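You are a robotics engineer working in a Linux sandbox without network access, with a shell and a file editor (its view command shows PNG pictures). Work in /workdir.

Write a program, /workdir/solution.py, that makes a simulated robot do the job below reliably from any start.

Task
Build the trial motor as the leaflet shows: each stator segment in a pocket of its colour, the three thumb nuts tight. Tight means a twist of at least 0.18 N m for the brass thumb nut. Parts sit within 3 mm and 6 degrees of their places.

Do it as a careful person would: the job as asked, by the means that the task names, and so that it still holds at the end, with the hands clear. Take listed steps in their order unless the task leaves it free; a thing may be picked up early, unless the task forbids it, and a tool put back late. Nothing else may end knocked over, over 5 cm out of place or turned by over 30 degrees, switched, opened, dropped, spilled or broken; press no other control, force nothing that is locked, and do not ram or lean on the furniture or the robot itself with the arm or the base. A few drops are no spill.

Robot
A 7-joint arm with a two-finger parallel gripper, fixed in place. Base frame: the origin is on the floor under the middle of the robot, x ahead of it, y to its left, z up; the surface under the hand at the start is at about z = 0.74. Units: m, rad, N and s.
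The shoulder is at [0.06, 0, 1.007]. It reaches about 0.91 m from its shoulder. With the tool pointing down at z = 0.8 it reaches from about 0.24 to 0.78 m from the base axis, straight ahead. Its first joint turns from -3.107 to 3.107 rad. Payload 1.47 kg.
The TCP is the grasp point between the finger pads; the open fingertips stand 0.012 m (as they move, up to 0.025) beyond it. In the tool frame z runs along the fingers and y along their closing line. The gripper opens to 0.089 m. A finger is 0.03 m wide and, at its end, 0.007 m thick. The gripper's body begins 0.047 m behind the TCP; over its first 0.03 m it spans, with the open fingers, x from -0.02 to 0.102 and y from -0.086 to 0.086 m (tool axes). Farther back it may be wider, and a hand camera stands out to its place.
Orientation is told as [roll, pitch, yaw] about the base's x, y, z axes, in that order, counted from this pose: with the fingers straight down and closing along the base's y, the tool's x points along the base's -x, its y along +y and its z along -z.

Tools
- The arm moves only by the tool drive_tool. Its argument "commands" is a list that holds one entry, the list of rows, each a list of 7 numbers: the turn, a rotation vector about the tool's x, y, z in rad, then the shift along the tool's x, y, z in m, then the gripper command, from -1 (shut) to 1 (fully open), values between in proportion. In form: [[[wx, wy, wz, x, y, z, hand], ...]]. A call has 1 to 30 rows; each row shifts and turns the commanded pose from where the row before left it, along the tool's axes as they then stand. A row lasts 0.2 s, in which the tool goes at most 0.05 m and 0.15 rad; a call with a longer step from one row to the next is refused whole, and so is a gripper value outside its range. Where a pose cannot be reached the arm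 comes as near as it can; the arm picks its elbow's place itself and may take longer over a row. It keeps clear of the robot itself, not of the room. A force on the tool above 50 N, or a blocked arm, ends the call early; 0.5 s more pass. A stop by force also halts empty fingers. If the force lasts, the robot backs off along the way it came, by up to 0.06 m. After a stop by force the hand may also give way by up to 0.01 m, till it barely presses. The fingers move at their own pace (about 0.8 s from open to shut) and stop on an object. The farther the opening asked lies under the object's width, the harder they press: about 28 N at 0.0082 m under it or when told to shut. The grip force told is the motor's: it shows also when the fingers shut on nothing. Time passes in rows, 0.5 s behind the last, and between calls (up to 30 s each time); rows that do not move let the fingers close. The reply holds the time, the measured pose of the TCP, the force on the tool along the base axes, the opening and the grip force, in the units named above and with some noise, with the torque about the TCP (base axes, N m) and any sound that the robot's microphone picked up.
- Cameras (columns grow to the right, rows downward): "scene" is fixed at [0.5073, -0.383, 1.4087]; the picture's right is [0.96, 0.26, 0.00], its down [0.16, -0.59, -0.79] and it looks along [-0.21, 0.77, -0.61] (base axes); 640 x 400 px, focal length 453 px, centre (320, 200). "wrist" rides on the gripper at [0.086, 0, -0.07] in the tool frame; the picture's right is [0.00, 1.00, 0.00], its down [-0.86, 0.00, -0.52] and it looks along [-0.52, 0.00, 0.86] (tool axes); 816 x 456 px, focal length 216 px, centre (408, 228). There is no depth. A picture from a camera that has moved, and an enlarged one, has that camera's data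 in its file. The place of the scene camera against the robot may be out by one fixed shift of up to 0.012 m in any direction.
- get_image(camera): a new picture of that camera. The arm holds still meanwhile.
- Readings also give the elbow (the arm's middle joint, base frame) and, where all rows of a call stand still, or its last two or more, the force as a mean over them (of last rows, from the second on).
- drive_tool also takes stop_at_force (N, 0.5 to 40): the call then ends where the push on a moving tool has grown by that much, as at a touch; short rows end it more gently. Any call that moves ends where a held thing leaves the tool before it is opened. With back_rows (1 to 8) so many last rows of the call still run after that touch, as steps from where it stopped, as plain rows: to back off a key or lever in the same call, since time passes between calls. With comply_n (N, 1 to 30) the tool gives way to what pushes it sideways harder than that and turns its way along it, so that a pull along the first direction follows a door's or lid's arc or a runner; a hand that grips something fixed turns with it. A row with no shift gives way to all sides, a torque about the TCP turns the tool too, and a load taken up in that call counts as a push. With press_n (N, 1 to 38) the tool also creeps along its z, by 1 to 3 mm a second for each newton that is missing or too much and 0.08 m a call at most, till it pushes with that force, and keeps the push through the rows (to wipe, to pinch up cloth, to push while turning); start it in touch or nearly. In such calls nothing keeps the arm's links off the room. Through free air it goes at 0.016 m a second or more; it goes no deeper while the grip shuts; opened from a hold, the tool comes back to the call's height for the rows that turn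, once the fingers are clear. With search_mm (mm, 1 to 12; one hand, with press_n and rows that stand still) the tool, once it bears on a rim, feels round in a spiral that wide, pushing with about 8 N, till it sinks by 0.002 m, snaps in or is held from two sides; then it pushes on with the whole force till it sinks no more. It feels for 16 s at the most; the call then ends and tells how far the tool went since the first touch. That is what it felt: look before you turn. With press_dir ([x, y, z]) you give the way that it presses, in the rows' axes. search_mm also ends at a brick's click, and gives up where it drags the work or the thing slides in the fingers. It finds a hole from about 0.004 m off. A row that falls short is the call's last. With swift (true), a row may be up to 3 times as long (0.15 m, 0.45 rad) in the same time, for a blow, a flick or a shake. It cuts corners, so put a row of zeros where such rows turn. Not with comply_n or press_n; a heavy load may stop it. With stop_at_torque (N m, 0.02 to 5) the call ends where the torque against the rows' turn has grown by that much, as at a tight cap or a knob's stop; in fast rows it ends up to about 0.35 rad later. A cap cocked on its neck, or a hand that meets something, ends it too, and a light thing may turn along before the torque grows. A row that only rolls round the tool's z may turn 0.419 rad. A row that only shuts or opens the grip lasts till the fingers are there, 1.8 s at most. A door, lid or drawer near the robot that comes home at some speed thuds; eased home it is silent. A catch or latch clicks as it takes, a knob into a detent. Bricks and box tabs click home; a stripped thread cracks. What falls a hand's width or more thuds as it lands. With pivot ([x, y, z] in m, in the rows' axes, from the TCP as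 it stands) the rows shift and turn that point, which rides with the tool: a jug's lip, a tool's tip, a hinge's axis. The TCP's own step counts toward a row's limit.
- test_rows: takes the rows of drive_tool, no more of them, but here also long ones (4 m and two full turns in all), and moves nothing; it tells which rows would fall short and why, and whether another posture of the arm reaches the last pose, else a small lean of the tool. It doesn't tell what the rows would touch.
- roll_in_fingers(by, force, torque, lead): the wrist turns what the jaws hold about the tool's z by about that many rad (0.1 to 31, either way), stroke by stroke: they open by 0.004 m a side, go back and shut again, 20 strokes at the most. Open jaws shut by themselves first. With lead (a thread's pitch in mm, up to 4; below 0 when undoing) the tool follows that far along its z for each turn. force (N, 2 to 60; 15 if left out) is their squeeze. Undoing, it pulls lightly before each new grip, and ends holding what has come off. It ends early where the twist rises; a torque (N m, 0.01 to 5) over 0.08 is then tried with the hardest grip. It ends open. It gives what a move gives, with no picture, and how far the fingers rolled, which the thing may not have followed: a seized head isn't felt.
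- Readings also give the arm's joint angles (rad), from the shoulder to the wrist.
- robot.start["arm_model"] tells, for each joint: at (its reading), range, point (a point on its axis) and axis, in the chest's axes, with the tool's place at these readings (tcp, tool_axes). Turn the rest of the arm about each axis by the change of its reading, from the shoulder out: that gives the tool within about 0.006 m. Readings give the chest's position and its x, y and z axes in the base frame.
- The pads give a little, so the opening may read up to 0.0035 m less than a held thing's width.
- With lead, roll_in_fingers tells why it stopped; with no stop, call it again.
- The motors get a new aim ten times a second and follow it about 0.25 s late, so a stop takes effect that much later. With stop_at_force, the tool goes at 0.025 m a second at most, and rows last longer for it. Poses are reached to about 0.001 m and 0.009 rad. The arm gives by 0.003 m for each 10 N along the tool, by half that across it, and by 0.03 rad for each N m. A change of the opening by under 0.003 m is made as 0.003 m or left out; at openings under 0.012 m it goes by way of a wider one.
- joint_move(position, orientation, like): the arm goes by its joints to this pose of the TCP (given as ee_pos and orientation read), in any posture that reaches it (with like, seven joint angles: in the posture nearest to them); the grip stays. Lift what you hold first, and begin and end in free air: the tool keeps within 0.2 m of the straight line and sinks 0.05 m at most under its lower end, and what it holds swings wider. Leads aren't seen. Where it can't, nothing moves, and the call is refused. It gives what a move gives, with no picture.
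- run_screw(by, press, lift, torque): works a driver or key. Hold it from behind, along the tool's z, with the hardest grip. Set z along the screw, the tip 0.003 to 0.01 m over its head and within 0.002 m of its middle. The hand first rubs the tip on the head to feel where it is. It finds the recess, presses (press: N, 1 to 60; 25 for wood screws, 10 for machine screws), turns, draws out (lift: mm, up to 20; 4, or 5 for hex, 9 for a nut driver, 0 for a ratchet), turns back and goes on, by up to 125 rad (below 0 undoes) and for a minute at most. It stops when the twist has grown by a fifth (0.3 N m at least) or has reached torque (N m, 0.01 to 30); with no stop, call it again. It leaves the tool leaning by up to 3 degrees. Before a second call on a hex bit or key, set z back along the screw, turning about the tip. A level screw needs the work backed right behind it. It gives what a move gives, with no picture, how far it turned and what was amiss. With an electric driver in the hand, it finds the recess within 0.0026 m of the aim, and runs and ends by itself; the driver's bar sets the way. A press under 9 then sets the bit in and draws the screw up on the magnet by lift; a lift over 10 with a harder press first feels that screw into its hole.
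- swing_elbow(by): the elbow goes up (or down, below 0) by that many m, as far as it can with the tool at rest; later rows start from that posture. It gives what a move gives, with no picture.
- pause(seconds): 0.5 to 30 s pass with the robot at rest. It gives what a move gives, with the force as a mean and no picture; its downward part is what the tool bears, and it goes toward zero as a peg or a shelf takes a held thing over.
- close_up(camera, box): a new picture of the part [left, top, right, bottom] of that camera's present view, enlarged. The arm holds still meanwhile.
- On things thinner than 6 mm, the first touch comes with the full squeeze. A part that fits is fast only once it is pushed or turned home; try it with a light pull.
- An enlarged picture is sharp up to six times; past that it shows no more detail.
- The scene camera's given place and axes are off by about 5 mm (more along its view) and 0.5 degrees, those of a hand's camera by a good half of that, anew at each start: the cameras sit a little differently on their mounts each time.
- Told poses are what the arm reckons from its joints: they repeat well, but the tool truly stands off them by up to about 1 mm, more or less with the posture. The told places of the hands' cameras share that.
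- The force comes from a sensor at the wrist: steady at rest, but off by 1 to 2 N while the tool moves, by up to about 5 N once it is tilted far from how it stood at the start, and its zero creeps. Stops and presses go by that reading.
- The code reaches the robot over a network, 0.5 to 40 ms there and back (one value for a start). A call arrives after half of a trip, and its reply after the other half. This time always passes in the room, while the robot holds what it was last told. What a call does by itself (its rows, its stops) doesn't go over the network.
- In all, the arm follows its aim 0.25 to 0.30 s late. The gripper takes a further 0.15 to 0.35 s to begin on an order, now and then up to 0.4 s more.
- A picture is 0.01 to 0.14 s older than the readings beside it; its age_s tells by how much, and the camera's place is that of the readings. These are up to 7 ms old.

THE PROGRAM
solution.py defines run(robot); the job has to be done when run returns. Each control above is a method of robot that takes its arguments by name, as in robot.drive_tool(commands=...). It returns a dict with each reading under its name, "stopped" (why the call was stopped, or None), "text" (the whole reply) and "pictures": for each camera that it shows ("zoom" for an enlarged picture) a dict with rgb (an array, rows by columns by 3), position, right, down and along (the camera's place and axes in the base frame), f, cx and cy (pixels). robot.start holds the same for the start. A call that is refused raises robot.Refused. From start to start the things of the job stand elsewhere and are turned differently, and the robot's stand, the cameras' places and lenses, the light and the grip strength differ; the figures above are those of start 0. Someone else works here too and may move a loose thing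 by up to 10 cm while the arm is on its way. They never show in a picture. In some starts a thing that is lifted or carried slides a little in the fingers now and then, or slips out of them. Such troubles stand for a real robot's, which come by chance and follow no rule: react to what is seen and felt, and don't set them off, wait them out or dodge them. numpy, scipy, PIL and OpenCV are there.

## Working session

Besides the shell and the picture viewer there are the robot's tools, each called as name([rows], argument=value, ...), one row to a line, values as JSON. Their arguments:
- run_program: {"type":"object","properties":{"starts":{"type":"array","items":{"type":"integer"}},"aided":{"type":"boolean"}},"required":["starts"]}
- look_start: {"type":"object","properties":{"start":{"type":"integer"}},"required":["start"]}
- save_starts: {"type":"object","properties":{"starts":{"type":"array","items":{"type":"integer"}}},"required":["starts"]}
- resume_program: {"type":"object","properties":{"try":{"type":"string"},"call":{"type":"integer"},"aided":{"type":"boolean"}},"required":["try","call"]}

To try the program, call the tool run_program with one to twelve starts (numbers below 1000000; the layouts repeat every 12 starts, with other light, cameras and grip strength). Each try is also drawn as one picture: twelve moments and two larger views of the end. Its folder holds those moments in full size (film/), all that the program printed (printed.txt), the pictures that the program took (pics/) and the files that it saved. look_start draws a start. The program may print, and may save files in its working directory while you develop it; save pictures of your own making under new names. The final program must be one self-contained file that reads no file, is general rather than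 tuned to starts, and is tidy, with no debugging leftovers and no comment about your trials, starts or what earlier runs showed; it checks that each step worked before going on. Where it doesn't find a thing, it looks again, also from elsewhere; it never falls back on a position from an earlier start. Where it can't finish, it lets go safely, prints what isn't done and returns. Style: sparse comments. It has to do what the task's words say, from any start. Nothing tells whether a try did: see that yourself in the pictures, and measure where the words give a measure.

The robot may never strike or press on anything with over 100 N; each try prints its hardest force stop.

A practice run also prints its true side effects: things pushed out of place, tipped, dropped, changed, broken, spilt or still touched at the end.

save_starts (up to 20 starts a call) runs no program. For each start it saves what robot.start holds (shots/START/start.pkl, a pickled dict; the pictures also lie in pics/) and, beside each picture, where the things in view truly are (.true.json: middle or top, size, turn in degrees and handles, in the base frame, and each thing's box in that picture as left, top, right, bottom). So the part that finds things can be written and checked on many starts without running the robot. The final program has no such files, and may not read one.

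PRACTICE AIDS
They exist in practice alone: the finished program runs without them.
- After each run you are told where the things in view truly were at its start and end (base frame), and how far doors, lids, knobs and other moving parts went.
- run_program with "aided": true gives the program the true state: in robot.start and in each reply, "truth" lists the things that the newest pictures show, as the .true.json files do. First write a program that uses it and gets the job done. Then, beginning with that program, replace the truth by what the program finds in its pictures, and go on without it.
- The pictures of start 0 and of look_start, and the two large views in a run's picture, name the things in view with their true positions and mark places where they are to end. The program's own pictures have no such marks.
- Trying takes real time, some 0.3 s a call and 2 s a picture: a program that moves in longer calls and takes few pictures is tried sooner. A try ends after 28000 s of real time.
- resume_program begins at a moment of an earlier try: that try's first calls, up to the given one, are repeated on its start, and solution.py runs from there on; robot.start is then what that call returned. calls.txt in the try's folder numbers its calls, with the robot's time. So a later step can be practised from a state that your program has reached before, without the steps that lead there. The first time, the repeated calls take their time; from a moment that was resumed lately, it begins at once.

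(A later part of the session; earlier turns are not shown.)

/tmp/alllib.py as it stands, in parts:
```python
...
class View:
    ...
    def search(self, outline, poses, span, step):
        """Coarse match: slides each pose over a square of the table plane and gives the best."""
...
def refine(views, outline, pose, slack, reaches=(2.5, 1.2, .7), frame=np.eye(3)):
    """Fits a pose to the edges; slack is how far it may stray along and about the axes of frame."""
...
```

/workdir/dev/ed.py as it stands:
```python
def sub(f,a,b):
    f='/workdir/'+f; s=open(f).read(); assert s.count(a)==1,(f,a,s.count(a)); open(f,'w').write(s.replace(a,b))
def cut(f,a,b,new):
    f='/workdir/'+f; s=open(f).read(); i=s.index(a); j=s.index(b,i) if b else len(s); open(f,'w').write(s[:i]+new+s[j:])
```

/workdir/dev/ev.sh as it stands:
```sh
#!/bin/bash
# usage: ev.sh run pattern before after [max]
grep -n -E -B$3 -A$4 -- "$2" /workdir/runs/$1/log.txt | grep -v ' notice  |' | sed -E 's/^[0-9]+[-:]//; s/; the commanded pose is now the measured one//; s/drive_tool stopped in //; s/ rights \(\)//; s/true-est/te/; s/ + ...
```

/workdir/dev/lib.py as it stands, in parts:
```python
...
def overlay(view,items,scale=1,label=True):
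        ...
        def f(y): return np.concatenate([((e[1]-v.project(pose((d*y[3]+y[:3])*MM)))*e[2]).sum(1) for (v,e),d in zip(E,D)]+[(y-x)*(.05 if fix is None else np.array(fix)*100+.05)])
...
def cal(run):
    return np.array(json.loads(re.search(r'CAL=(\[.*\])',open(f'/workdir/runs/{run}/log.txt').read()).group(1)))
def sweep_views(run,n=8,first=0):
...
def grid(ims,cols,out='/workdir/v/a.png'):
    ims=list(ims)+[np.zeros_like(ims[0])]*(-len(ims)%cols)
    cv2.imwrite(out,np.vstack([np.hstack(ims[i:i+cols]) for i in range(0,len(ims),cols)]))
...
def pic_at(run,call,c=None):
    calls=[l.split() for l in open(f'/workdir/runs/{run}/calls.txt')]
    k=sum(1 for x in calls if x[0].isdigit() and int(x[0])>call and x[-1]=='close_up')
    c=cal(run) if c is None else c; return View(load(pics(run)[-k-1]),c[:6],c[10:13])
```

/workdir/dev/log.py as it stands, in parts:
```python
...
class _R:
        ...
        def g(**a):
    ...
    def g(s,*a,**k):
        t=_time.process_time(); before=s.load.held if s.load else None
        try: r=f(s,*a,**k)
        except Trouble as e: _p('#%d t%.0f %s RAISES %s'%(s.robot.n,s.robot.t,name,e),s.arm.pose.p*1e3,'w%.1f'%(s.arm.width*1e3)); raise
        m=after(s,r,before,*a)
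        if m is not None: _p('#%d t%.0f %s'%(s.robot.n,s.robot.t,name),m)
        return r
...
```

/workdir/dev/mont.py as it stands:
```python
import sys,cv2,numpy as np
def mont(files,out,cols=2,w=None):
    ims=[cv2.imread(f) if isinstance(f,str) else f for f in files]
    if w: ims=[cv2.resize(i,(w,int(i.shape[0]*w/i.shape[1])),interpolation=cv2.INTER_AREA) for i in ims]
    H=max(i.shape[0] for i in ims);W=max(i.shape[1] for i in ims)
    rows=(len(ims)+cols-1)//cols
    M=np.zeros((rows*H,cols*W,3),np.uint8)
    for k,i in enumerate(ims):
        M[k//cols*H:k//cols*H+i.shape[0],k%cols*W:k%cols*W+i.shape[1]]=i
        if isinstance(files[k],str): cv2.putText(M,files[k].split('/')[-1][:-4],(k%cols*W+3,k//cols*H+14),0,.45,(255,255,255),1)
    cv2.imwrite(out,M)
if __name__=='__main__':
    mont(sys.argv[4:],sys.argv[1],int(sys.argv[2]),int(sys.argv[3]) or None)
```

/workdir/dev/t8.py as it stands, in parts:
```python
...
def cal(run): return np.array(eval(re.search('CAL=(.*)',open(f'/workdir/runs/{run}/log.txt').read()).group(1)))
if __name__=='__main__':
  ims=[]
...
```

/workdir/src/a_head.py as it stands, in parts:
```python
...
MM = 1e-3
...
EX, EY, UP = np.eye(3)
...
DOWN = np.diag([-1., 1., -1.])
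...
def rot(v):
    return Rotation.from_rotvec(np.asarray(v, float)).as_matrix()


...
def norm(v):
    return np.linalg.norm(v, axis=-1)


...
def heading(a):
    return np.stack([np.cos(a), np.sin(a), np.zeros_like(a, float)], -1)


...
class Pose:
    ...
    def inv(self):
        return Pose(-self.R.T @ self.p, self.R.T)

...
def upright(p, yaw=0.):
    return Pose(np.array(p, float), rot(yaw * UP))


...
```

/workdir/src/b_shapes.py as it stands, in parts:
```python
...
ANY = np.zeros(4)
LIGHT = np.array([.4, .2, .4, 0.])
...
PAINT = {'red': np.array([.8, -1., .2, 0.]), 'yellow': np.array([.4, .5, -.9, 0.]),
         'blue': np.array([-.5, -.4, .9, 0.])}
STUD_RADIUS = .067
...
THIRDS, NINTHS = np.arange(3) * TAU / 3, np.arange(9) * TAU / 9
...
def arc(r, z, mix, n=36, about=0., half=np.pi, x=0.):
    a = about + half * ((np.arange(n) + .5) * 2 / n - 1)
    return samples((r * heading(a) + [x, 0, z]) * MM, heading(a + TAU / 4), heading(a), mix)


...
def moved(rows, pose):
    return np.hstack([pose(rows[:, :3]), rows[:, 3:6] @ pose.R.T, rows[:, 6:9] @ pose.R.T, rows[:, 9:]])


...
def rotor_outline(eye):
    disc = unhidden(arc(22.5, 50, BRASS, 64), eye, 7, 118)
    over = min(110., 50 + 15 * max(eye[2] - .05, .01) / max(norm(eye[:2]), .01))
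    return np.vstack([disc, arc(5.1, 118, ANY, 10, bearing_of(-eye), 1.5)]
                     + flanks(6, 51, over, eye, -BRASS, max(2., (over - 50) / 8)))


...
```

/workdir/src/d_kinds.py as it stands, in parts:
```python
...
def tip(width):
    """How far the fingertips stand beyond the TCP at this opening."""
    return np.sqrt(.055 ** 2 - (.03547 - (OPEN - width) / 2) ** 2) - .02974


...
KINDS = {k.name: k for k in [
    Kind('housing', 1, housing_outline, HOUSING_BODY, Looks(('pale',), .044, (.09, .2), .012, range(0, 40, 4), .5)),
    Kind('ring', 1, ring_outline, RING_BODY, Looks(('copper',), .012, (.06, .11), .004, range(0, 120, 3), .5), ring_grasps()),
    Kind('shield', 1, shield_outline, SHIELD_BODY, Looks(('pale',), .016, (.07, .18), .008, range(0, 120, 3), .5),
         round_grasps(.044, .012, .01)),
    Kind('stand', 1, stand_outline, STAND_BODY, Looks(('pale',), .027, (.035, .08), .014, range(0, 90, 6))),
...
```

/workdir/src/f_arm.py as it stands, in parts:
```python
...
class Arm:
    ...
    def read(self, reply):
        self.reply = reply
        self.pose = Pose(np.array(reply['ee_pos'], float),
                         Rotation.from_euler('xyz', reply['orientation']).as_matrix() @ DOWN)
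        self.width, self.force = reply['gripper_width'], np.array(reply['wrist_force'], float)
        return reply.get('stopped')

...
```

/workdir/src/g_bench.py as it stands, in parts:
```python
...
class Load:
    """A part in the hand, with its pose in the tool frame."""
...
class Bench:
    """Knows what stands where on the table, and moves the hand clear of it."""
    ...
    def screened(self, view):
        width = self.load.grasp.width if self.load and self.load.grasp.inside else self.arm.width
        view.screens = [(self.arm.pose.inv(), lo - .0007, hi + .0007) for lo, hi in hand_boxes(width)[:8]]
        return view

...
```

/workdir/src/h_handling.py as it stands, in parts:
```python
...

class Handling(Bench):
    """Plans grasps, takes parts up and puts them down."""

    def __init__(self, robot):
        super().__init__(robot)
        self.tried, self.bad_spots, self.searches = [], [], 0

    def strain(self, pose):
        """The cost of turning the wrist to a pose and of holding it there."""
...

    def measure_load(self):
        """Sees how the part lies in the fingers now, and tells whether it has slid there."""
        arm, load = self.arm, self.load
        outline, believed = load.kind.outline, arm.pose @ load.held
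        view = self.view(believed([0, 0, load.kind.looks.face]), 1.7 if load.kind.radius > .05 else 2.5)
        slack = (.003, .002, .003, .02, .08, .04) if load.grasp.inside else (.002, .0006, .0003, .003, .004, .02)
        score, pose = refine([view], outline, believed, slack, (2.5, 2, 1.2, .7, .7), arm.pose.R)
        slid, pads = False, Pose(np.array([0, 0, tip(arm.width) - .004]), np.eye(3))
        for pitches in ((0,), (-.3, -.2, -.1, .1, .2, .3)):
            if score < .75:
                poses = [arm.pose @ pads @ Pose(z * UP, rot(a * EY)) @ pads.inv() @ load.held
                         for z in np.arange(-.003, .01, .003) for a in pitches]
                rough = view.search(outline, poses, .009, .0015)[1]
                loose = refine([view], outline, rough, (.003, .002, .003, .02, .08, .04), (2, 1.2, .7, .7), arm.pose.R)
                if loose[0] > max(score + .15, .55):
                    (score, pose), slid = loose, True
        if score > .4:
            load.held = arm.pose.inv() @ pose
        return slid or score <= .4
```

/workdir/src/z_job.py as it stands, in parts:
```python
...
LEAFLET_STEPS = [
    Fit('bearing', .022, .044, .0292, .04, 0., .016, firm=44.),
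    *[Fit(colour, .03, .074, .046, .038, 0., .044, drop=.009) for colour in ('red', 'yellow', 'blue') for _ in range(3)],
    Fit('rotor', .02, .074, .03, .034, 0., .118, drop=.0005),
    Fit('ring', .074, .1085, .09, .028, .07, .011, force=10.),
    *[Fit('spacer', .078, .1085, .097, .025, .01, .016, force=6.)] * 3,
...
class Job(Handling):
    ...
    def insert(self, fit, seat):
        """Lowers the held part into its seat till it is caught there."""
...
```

```bash
cd /workdir; sed -n '/---- rotor/,$p' runs/029_start6/log.txt | grep -v -E 'joint_move #' | sed -E 's/ rights \(\)//; s/true-est/te/; s/ +/ /g; s/; the commanded.*//' | cut -c1-150 | head -60
```

```text
#300 ---- rotor
#302 t544 notice rot/0/93(788,198) spa100(818,309) | 10
#302 t544 approach rot/0/93(788,198) lean 0.35 tw 0.8 cost 0.7 open 64 suits 0 te [-0.7 0.7 0.1] yaw -119.0 tilt 90
#307 t555 take w47.2 F[ 0.2 0.4 -4.8] q[-0.4 0.1 0.8]
#312 t569 put_down rot/0/100(576,218) q[ 0.1 0.4 -0.9]
#314 t572 notice rot/0/77(577,216) nut94(643,184) | 10
#314 t572 approach rot/0/77(577,216) lean 0.52 tw -0.5 cost 0.0 open 28 suits 1 te [-1.8 -0.8 0.1] yaw -37.0 tilt 90
#319 t584 take w11.6 F[ 0.2 0.2 -3.7] q[-0. -0.2 -0.4]
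#321 t589 measure_load SLID 0.23 0.45 d[0. 0. 0.] r[0. 0. 0.] w11.6 te [ 2.4 5.7 -1.9] yaw -108.0 tilt 20
#328 t603 put_down rot100(244,555) q[-0.1 -0. 0. ]
#328 ---- rotor
#330 t607 notice rot/0/97(224,498) bea100(159,528) | 10
#332 t610 notice rot/0/97(224,499) bea98(159,528) | 10
#332 t610 approach rot/0/97(224,499) lean 0.00 tw 0.0 cost 0.0 open 64 suits 0 te [-0.2 0.7 0.1] yaw -19.0 tilt 90
#340 t624 take w47.2 F[ 0.2 0.4 -4.9] q[ 0.1 -0.1 0.1]
#345 t638 put_down rot/0/100(260,608) q[-0.1 0.1 1.5]
#348 t646 notice rot/0/76(258,607) bea96(159,528) | 10
#348 t646 approach rot/0/76(258,607) lean 0.52 tw -1.6 cost 0.0 open 28 suits 1 te [2.1 0.3 0.1] yaw -108.0 tilt 90
#357 t662 take w11.6 F[-0.1 0.2 -3.4] q[ 0.2 -0.7 -1.1]
#360 t670 measure_load SLID 0.00 0.45 d[0. 0. 0.] r[0. 0. 0.] w11.6 te [ 3.4 6. -3.5] yaw 73.0 tilt 21
#364 t682 put_down rot100(244,555) q[-0. -0. 0.]
#364 ---- rotor
#366 t686 notice rot/0/94(226,498) bea100(159,528) | 10
#368 t689 notice rot/0/91(226,497) bea100(159,528) | 10
#368 t689 approach rot/0/91(226,497) lean 0.00 tw -0.0 cost 0.0 open 64 suits 0 te [-0.3 1.1 0.1] yaw 162.0 tilt 90
#373 t699 take w47.2 F[ 0.2 0.1 -4.7] q[ 0. -0. -0.]
#378 t713 put_down rot/0/100(260,608) q[-0.2 0.2 1.4]
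#381 t721 notice rot/0/77(258,607) bea92(160,528) | 10
#381 t721 approach rot/0/77(258,607) lean 0.52 tw -1.5 cost 0.0 open 28 suits 1 te [1.6 0.1 0.1] yaw 71.0 tilt 90
#388 t735 take w11.6 F[ 0.4 -0.4 -4.2] q[ 0.2 -0.7 -1. ]
#391 t743 measure_load SLID 0.26 0.39 d[0. 0. 0.] r[0. 0. 0.] w11.6 te [ 2.4 4.6 -3.5] yaw -107.0 tilt 15
#393 t747 foot 56.3 F[ 0.1 0.3 -3.7]
#395 t749 measure_load SLID 0.26 0.36 d[0. 0. 0.] r[0. 0. 0.] w11.6 te [ 1.6 3.7 -3.9] yaw -108.0 tilt 13
#397 t753 foot 56.0 F[ 0. -0.9 -2.4]
#399 t754 measure_load SLID 0.26 0.36 d[0. 0. 0.] r[0. 0. 0.] w11.6 te [ 1.7 4.4 -3.6] yaw -108.0 tilt 13
#402 t760 foot 56.0 F[-0.5 -0.2 -3.2]
#404 t761 measure_load SLID 0.26 0.39 d[0. 0. 0.] r[0. 0. 0.] w11.6 te [ 1.4 4. -3.8] yaw -108.0 tilt 13
#407 t766 foot 56.3 F[ 1. -0.6 -2.5]
#409 t768 measure_load SLID 0.28 0.45 d[0. 0. 0.] r[0. 0. 0.] w11.6 te [ 1.9 3.3 -3.7] yaw -108.0 tilt 13
#411 t772 foot 54.9 F[-1. -0.5 -3.2]
#416 t785 put_down rot100(244,555) q[ 0.2 0.1 -0.1]
#416 ---- rotor
#418 t789 notice rot/0/92(228,493) bea100(159,528) | 10
#420 t792 notice rot/0/100(228,492) bea100(159,528) | 10
#420 t792 approach rot/0/100(228,492) lean 0.00 tw -0.1 cost 0.0 open 64 suits 0 te [-0.8 1.9 0.1] yaw -16.0 tilt 90
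#426 t803 take w47.2 F[ 0.4 0.2 -5. ] q[-0. 0. -0.1]
#432 t818 put_down rot/0/100(260,608) q[-0.3 0.2 1.4]
#435 t826 notice rot/0/76(261,608) bea94(160,528) | 10
#435 t826 approach rot/0/76(261,608) lean 0.52 tw -1.5 cost 0.0 open 28 suits 1 te [1.9 0.6 0.1] yaw -109.0 tilt 90
#441 t839 take w11.6 F[ 0.2 0.4 -3.1] q[ 0.1 -0.6 -1.1]
#444 t847 measure_load SLID 0.28 0.39 d[0. 0. 0.] r[0. 0. 0.] w11.6 te [ 1.7 4.3 -3.4] yaw 72.0 tilt 14
#446 t851 foot 55.4 F[ 0.6 -0.1 -3.2]
#448 t852 measure_load SLID 0.20 0.42 d[0. 0. 0.] r[0. 0. 0.] w11.6 te [ 1.4 3.8 -3.1] yaw 72.0 tilt 14
#451 t858 foot 55.1 F[-0.1 -1.2 -2.4]
#453 t859 measure_load SLID 0.31 0.45 d[0. 0. 0.] r[0. 0. 0.] w11.6 te [ 1.3 3.8 -3.4] yaw 72.0 tilt 13
#455 t864 foot 55.5 F[-0.7 -0.9 -2.2]
#457 t865 measure_load SLID 0.23 0.51 d[0. 0. 0.] r[0. 0. 0.] w11.6 te [ 1.3 3.5 -4. ] yaw 72.0 tilt 13
#459 t870 foot 55.6 F[ 0.5 -1.2 -2.5]
#461 t871 measure_load SLID 0.23 0.51 d[0. 0. 0.] r[0. 0. 0.] w11.6 te [ 1. 3.3 -3.1] yaw 72.0 tilt 12
#466 t878 foot 54.6 F[ 0.5 -1.1 -3.5]
```

```bash
cd /workdir/dev; cat > t11.py <<'EOF'
from lib import *
ims=[cv2.resize(overlay(pic_at('029_start6',k),[]),(544,304),interpolation=cv2.INTER_AREA) for k in (321,360,391,444)]
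grid(ims,2)
EOF
python3 t11.py; cd ..; awk '{n=substr($1,2)+0} n>=315 && n<=323' runs/029_start6/trace.txt | sed -E 's/ +/ /g' | cut -c1-150; grep -h -A3 -E 'approach rot/0.*suits 1' runs/023_start5/log.txt | cut -c1-160; sed -n '/^#4[7-9][0-9] /,$p' runs/029_start6/log.txt | grep -E 'measure_load|RAISES' | sed -E 's/ +/ /g' | cut -c1-130 | awk 'NR%3==1' | head -14
```

```text
#315 574.3 drive 5 [596. 242.1 855.8] [ 0.3 -29.6 -125.6] F [0. 0.6 0.5] T [-4. 0. 2.] w27.7 g0 q 0.54 1.02 -0.05 0.81 -0.18 1.78 -0.44 
#316 575.5 drive 3 [595.6 242.2 824.9] [ 0.2 -29.7 -125.5] F [-0.1 0.2 0.2] T [0. 0. 1.] w27.7 g0 q 0.54 1.04 -0.04 0.87 -0.18 1.71 -0.43 
#317 579.8 drive 19 [595.8 242.4 778.9] [ 0.2 -29.7 -125.5] F [0.1 0.4 0.2] T [-2. 3. 1.] w27.7 g0 q 0.53 1.09 -0.04 0.90 -0.18 1.62 -0.41 
#318 581.2 drive 1 [595.6 242.6 778.8] [ 0.2 -29.7 -125.5] F [-0.9 0.7 0.3] T [ 1. 2. -2.] w11.6 g28 q 0.53 1.09 -0.04 0.90 -0.18 1.62 -0.41 
#319 583.7 drive 10 [596.5 242.1 823.1] [ 0.2 -29.5 -125.5] F [ 0.2 0.2 -3.7] T [ 7. -2. -1.] w11.6 g28 q 0.53 1.03 -0.04 0.87 -0.18 1.70 -0.43 
#320 589.1 drive 23 [369.3 434.5 921.3] [ -0.3 60. -120.1] F [ 0.1 0.3 -4.2] T [-16. 10. -4.] w11.6 g28 q 1.08 0.21 -0.26 2.63 -0.33 -0.77 0.17 
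#322 592.0 drive 11 [240.6 541.1 880.2] [ 0.4 60.6 -108. ] F [ 0.2 0.1 -4.6] T [-16. 9. -2.] w11.6 g28 q 1.32 0.42 -0.09 2.50 -0.03 -0.84 0.04 
#323 593.0 drive 2 [240.2 541.7 881.1] [ -0.1 60.2 -108.4] F [ 0.2 0.2 -4.8] T [-14. 8. -1.] w11.6 g28 q 1.32 0.41 -0.09 2.50 -0.04 -0.82 0.05 
#305 t509 approach rot/0/65(209,515) lean 0.52 tw -0.0 cost 0.0 open 28 suits 1 rights () true-est [-0.9 -1.8 -0.2] yaw -15.0 tilt 90
#309 t515 take w11.5 F[ 0.1 -0.5 -4.8] q[-0.1  0.1 -0. ]
#311 t520 measure_load SLID 0.17 0.60 d[11.5 -0.6 20.2] r[ 0.  16.4  0.5] w11.5 true-est [-0.1 -0.8  0.1] yaw 3.0 tilt 16
#316 t529 put_down rot100(359,588) q[-0.6  0.8 -0.6]
#484 t918 put_down RAISES the table is not felt where it should be [281.1 601.6 817.4] w46.9
#510 t971 measure_load SLID 0.35 0.51 d[0. 0. 0.] r[0. 0. 0.] w11.6 true-est [ 2.6 1.8 -4.8] yaw -4.0 tilt 11
#523 t989 measure_load SLID 0.31 0.39 d[0. 0. 0.] r[0. 0. 0.] w11.6 true-est [ 3.2 2.3 -4.7] yaw -3.0 tilt 10
#568 t1083 measure_load SLID 0.20 0.48 d[0. 0. 0.] r[0. 0. 0.] w11.6 true-est [ 4.7 2.7 -0.1] yaw 175.0 tilt 21
#608 t1170 measure_load SLID 0.14 0.45 d[0. 0. 0.] r[0. 0. 0.] w11.6 true-est [ 4.1 2.4 -0.7] yaw -5.0 tilt 19
#623 t1189 measure_load SLID 0.11 0.36 d[0. 0. 0.] r[0. 0. 0.] w11.6 true-est [ 2.5 2.3 -2.2] yaw -4.0 tilt 13
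```

View /workdir/v/a.png

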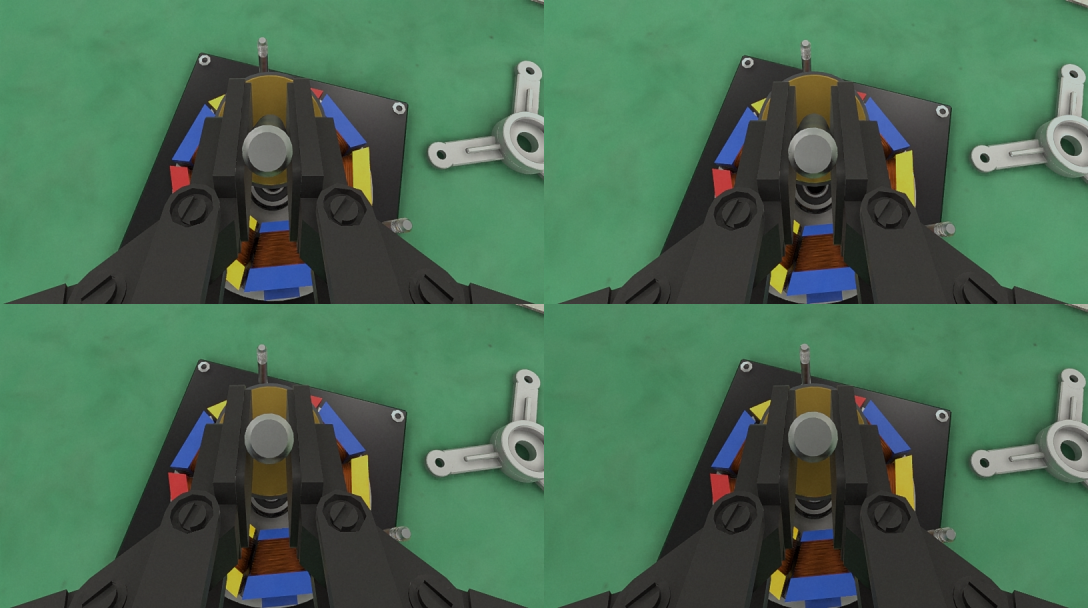

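```bash
cd /workdir; for s in 1 7 11 6; do echo "== $s"; grep -E -B1 -A1 'SLID' runs/029_start$s/log.txt | grep -E 'SLID|approach|foot' | sed -E 's/true-est/te/; s/ +/ /g' | cut -c1-130 | grep -v 'w11.6' | head -10; done; dev/ev.sh 029_start1 'way to the ring' 3 4 10; dev/ev.sh 029_start7 'yellow is not between' 4 6 14
```

```text
== 1
#153 t279 measure_load SLID 0.41 0.77 d[ 1.6 -0.6 3.2] r[0.4 0.4 0.3] w30.0 te [ 1.1 -0.1 -1.2] yaw -50.0 tilt 1
#326 t606 measure_load SLID 0.61 0.86 d[-1.9 -0.5 -1.3] r[0.1 0.3 0.2] w30.0 te [ 0.5 0.2 -1.1] yaw 110.0 tilt 1
#387 t713 measure_load SLID 0.47 0.96 d[-1.3 -0.5 -2.2] r[ 0.1 -0.3 2.9] w55.3 te [14.8 3.8 -0.6] yaw 28.0 tilt 0
== 7
#164 t297 measure_load SLID 0.52 0.81 d[-4.1 -1. 2.9] r[ 0.4 -0.2 0.1] w30.0 te [-0.1 -0.9 -0.2] yaw -5.0 tilt 1
#342 t622 measure_load SLID 0.64 0.91 d[-0.7 -0.2 -2.1] r[ 0.3 -1.2 -0.8] w55.2 te [ 6.5 -14.9 -1.3] yaw -44.0 tilt 2
#355 t648 measure_load SLID 0.61 0.90 d[-0.5 -0.6 -2.1] r[ 0.1 -0.2 -0.4] w56.1 te [ 6.8 -14.9 -0.5] yaw -44.0 tilt 0
#371 t677 measure_load SLID 0.54 0.91 d[-0.5 -0.9 -2.7] r[ 0.5 -0.2 -0.8] w55.5 te [ 7. -15.3 -0.4] yaw -44.0 tilt 0
#374 t683 foot 75.0 F[ 0.3 -0.4 0. ]
#472 t842 measure_load SLID 0.32 0.83 d[ 2.1 -0.3 -0.1] r[0.2 0.1 0. ] w43.2 te [28.3 -2.9 -0.3] yaw -45.0 tilt 0
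== 11
#93 t178 measure_load SLID 0.56 0.77 d[-0.7 -1.2 2.4] r[-0. -1.2 0.2] w30.1 te [1.1 0.9 0.3] yaw 75.0 tilt 1
#370 t688 measure_load SLID 0.58 0.99 d[-0.5 -0.5 -3.2] r[ 0. 0.1 -0.1] w55.0 te [-12.8 -18.4 0.6] yaw -165.0 tilt 0
#385 t717 measure_load SLID 0.58 0.33 d[-1.8 -0.6 -2.1] r[-0. -0.6 -0. ] w55.0 te [-13.3 -17.6 0.1] yaw -170.0 tilt 1
#402 t747 measure_load SLID 0.61 0.99 d[-0.5 -0.5 -3.4] r[ 0.1 -0.2 0.2] w55.0 te [-12.9 -18.7 -0.2] yaw -165.0 tilt 0
#404 t752 foot 83.9 F[-1.3 -1.2 0.9]
#575 t1151 measure_load SLID 0.69 0.88 d[-3.2 0.2 2.6] r[ 0.1 -1.2 0. ] w25.6 
== 6
#226 t414 measure_load SLID 0.55 0.76 d[-4. -0.9 -0.5] r[ 0.5 -1. -0.1] w30.0 te [0.1 1.2 0.2] yaw 115.0 tilt 0
#393 t747 foot 56.3 F[ 0.1 0.3 -3.7]
#397 t753 foot 56.0 F[ 0. -0.9 -2.4]
#402 t760 foot 56.0 F[-0.5 -0.2 -3.2]
#407 t766 foot 56.3 F[ 1. -0.6 -2.5]
#411 t772 foot 54.9 F[-1. -0.5 -3.2]
#446 t851 foot 55.4 F[ 0.6 -0.1 -3.2]
#451 t858 foot 55.1 F[-0.1 -1.2 -2.4]
#455 t864 foot 55.5 F[-0.7 -0.9 -2.2]
#459 t870 foot 55.6 F[ 0.5 -1.2 -2.5]
#368 ---- ring
#370 t687 notice rin100(381,53) | 11
#370 t687 approach rin100(381,53) lean 0.00 tw -1.0 cost 0.0 open 28 suits 1 te [14.3 -3.9 0.8] yaw 0.0 tilt 0
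#376 t695 take RAISES the fingers met something on the way to the ring [382.2 53.4 776.3] w27.5
#377 ---- ring
#379 t700 notice rin99(352,27) | 9
#381 t702 notice rin100(352,27) | 10
#381 t702 approach rin100(352,27) lean 0.00 tw -1.3 cost 0.0 open 28 suits 1 te [14.2 -3.6 0.8] yaw 1.0 tilt 0
#210 t380 inspect yellow 0.76 high 0.4 te [-1.2 -0.2 -0.7] yaw 115.0 tilt 0
#213 ---- yellow
#215 t388 notice blu97(138,629) yel/0/89(71,654) | 15
#215 t388 approach yel/0/89(71,654) lean 0.00 tw -1.9 cost 0.0 open 60 suits 0 te [-1. -0.3 -0. ] yaw 18.0 tilt 90
#220 t397 take RAISES the yellow is not between the fingers [ 71.5 655. 773.5] w60.0
#221 ---- yellow
#224 t407 notice blu85(137,628) yel/0/63(-15,648) | 15
#226 t410 notice yel/0/94(-15,648) | 15
#226 t410 approach yel/0/94(-15,648) lean 0.00 tw 1.2 cost 0.0 open 60 suits 0 te [ 0.3 -0.3 -0.1] yaw 27.0 tilt 90
#230 t419 take w44.1 F[ 0.4 -0.2 -1.8] q[-0.3 0.2 1.1]
#234 t433 put_down yel/0/100(252,578) q[ 0.1 -0.1 -1.5]
```

```bash
cd /workdir/dev; cp ../src/h_handling.py /tmp/h_old.py; cat > /tmp/e.py <<'EOF'
import sys; sys.path.insert(0,'/workdir/dev')
from ed import *
A,B,D,F,G,H,Z=('src/'+f for f in ('a_head.py','b_shapes.py','d_kinds.py','f_arm.py','g_bench.py','h_handling.py','z_job.py'))
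sub(B,"""    over = min(110.,""","""    if norm(eye[:2]) < .03 and eye[2] < .21:
        return np.vstack([disc, arc(6, 117, LIGHT, 16), arc(5.1, 118, ANY, 8)])
    over = min(110.,""")
cut(H,"    def measure_load",None,'''    def measure_load(self):
        """Sees how the part lies in the fingers now, and tells whether it was made out."""
        arm, load = self.arm, self.load
        kind, top = load.kind, upright(load.kind.height * UP)

        def outline(eye):
            return moved(kind.outline(top(eye)), top.inv())
        view = self.view((arm.pose @ load.held)([0, 0, kind.looks.face]), 1.7 if kind.radius > .05 else 2.5)
        slack = (.003, .002, .003, .02, .08, .04) if load.grasp.inside else (.002, .0006, .0003, .003, .004, .02)
        score, pose = refine([view], outline, arm.pose @ load.held @ top, slack, (2.5, 2, 1.2, .7, .7), arm.pose.R)
        pads = Pose(np.array([0, 0, tip(arm.width) - .004]), np.eye(3))
        for pitches in ((0,), (-.2, -.1, .1, .2), (-.4, -.3, .3, .4)):
            if score < .8:
                poses = [arm.pose @ pads @ Pose(z * UP, rot(a * EY)) @ pads.inv() @ load.held @ top
                         for z in np.arange(-.003, .01, .003) for a in pitches]
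                rough = view.search(outline, poses, .009, .0015)[1]
                loose = refine([view], outline, rough, (.003, .002, .003, .02, .08, .04), (2, 1.2, .7, .7), arm.pose.R)
                if loose[0] > max(score + .15, .55):
                    score, pose = loose
        if score > .45:
            load.held = arm.pose.inv() @ pose @ top.inv()
        return score > .45


''')
EOF
python3 /tmp/e.py; cat > t12.py <<'EOF'
from lib import *
import lib
ns=dict(vars(lib)); exec(open('/tmp/h_old.py').read(),ns); OLD=ns['Handling'].measure_load
_ref=refine; SC=[]
def spy(*a,**k):
    r=_ref(*a,**k); SC.append(r); return r
lib.refine=spy; ns['refine']=spy
def U(v): return Pose(np.array(v[:3]),rot(v[3:]))
class S: pass
def trace(run):
    out={}
    for t in open(f'/workdir/runs/{run}/trace.txt'):
        v=re.findall(r'\[([^\]]*)\]',t); out[int(t.split()[0][1:])]=(Pose(np.array(v[0].split(),float)*MM,Rotation.from_euler('xyz',np.array(v[1].split(),float),degrees=True).as_matrix()@DOWN),float(re.search(r' w([\d.]+)',t)[1])*MM)
    return out
def cases(run):
    T=trace(run); st=json.loads(open(f'/workdir/runs/{run}/states.txt').readline().split(' ',1)[1]); c=cal(run); prev=''
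    H,_,studs,_=[x and U(x) for x in st['poses']]; pockets=[U(x) for x in st['pockets']]
    for l in open(f'/workdir/runs/{run}/log.txt'):
        if '----' in l: name=l.split()[2]
        if ' measure_load' in l and ' foot ' not in prev:
            n=int(l.split()[0][1:]); pose,w=T[n-1]
            fit=[f for f in LEAFLET_STEPS if f.kind==name][-1 if pose.p[2]>.88 else 0]
            seats=pockets if name in PAINT else [studs] if name in('ring','shield') else [upright(p) for p in studs(STUD_RADIUS*heading(THIRDS))] if name in('spacer','nut') else [H]
            seat=min(seats,key=lambda s:norm((s.p-pose.p)[:2]))+(fit.entry+.016)*UP
            yield n,name,pose,w,seat,pic_at(run,n,c),l
        prev=l
def go(f,name,pose,w,seat,v):
    s=S(); s.arm=S(); s.arm.pose=pose; s.arm.width=w; g=S(); g.inside=name=='ring'; g.width=.039
    s.load=Load(KINDS[name],pose.inv()@seat,g); s.view=lambda *a:Bench.screened(s,v); SC.clear(); f(s)
    at=pose@s.load.held; return max(x[0] for x in SC),at
if __name__=='__main__':
  for run in sys.argv[1:]:
    D={}
    for n,name,pose,w,seat,v,l in cases(run):
        (s0,a0),(s1,a1)=go(OLD,name,pose,w,seat,v),go(Handling.measure_load,name,pose,w,seat,v)
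        d=norm(a0.p-a1.p)*1e3; D.setdefault(name if name not in PAINT else 'seg',[]).append((s0,s1,d))
        if d>.8 or name=='rotor': print(run,n,name,'%.2f>%.2f'%(s0,s1),'old',(a0.p-seat.p)*1e3,'new',(a1.p-seat.p)*1e3,'tilt %.0f>%.0f'%(np.degrees(a0.tilt),np.degrees(a1.tilt)),'mid',(a1([0,0,.059])-seat([0,0,.059]))*1e3,re.sub(r'.*true-est','',l).strip() if 'true' in l else '')
    print(run,{k:np.mean(v,0).round(2).tolist() for k,v in D.items()})
EOF
python3 t12.py 029_start6 023_start5 029_start7 023_start8 2>&1 | sed -E 's/ +/ /g'
```

```text
029_start6 97 red 0.78>0.84 old [-0.73 1.16 1.68] new [ 0.66 -0.12 0.11] tilt 0>0 mid [ 0.58 -0.07 0.11] [-0.1 -0.1 -0.6] yaw -45.0 tilt 0
029_start6 321 rotor 0.43>0.56 old [0. 0. 0.] new [11.58 20.25 2.38] tilt 0>19 mid [ 1.95 3.97 -0.73] [ 2.4 5.7 -1.9] yaw -108.0 tilt 20
029_start6 360 rotor 0.40>0.61 old [0. 0. 0.] new [12.92 23.29 1.36] tilt 0>20 mid [ 2.97 5.56 -2.25] [ 3.4 6. -3.5] yaw 73.0 tilt 21
029_start6 391 rotor 0.38>0.78 old [ 0. -0. 0.] new [ 9.22 17. -1.48] tilt 0>15 mid [ 1.99 4.04 -3.37] [ 2.4 4.6 -3.5] yaw -107.0 tilt 15
029_start6 444 rotor 0.54>0.61 old [-0. -0. -0.] new [ -5.05 -12.41 -2.22] tilt 0>2 mid [ -4.85 -10.66 -2.25] [ 1.7 4.3 -3.4] yaw 72.0 tilt 14
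029_start6 506 rotor 0.53>0.73 old [0. 0. 0.] new [-6.96 -4.76 -3.39] tilt 0>1 mid [-7.64 -5. -3.39] [ 2.9 2.5 -4.3] yaw -4.0 tilt 12
029_start6 560 rotor 0.45>0.61 old [0. 0. 0.] new [25.19 14.64 2.55] tilt 0>22 mid [ 6.18 3.84 -1.65] [4. 2.9 0.6] yaw 175.0 tilt 21
029_start6 608 rotor 0.45>0.61 old [ 0. 0. -0.] new [20.83 11.51 1.21] tilt 0>18 mid [ 5.13 2.27 -1.67] [ 4.1 2.4 -0.7] yaw -5.0 tilt 19
029_start6 {'bearing': [0.95, 0.95, 0.03], 'seg': [0.79, 0.84, 0.38], 'rotor': [0.46, 0.64, 20.75]}
023_start5 311 rotor 0.51>0.73 old [-0. -0. -0.] new [ -6.69 -12.7 -1.67] tilt 0>3 mid [ -5.39 -10.41 -1.72] [-0.1 -0.8 0.1] yaw 3.0 tilt 16
023_start5 328 rotor 1.00>1.00 old [ 0.24 0.17 -0.18] new [ 0.28 0.18 -0.11] tilt 0>0 mid [ 0.28 0.18 -0.11] [-0.9 -0.8 0.1] yaw -11.0 tilt 0
023_start5 {'bearing': [0.94, 0.94, 0.02], 'seg': [0.78, 0.81, 0.04], 'rotor': [0.75, 0.87, 7.27], 'ring': [0.94, 0.95, 0.0], 'spacer': [0.94, 0.95, 0.03], 'shield': [0.83, 0.83, 0.0], 'nut': [0.8, 0.81, 0.04]}
029_start7 205 yellow 0.87>0.84 old [ 1.22 -0.69 1.29] new [ 1.52 -1.03 0.12] tilt 1>0 mid [ 1.51 -0.9 0.12] [-0.5 0.3 -0.4] yaw 115.0 tilt 0
029_start7 291 blue 0.82>0.87 old [-0.05 -0.61 1.69] new [-0.01 -1.39 0.17] tilt 1>0 mid [-0.04 -1.35 0.17] [-0.9 0. -0.6] yaw -85.0 tilt 0
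029_start7 325 rotor 1.00>1.00 old [ 0.4 -0.37 0.12] new [ 0.39 -0.37 0.06] tilt 0>0 mid [ 0.4 -0.35 0.06] [-0.6 -1.1 0.5] yaw -102.0 tilt 0
029_start7 414 spacer 0.91>0.86 old [ 2.18 -0.67 1.95] new [ 0.8 -0.16 0.1 ] tilt 0>0 mid [ 0.78 -0.15 0.1 ] 
029_start7 {'bearing': [0.94, 0.94, 0.01], 'seg': [0.81, 0.84, 0.39], 'rotor': [1.0, 1.0, 0.06], 'ring': [0.91, 0.92, 0.0], 'spacer': [0.96, 0.95, 0.8], 'shield': [0.82, 0.83, 0.05], 'nut': [0.81, 0.85, 0.19]}
023_start8 352 rotor 1.00>1.00 old [ 0.38 -1.27 -0.24] new [ 0.39 -1.23 -0.13] tilt 0>0 mid [ 0.38 -1.23 -0.13] [ 1.2 -0.2 0.1] yaw 43.0 tilt 0
023_start8 {'bearing': [0.95, 0.95, 0.02], 'seg': [0.79, 0.83, 0.07], 'rotor': [1.0, 1.0, 0.11], 'ring': [0.94, 0.95, 0.01], 'spacer': [0.94, 0.95, 0.02], 'shield': [0.83, 0.84, 0.02], 'nut': [0.79, 0.8, 0.03]}
```

```bash
cd /workdir/dev; cat > t13.py <<'EOF'
from t12 import *
ims=[]
for n,name,pose,w,seat,v,l in cases('029_start6'):
    if name=='rotor' and n in (321,391,444):
        s,a=go(Handling.measure_load,name,pose,w,seat,v)
        ims.append(overlay(v,[(rotor_outline,a,'')],2,False)[160:680,620:1000])
grid(ims,3)
EOF
python3 t13.py
```

```text
(no output)
```

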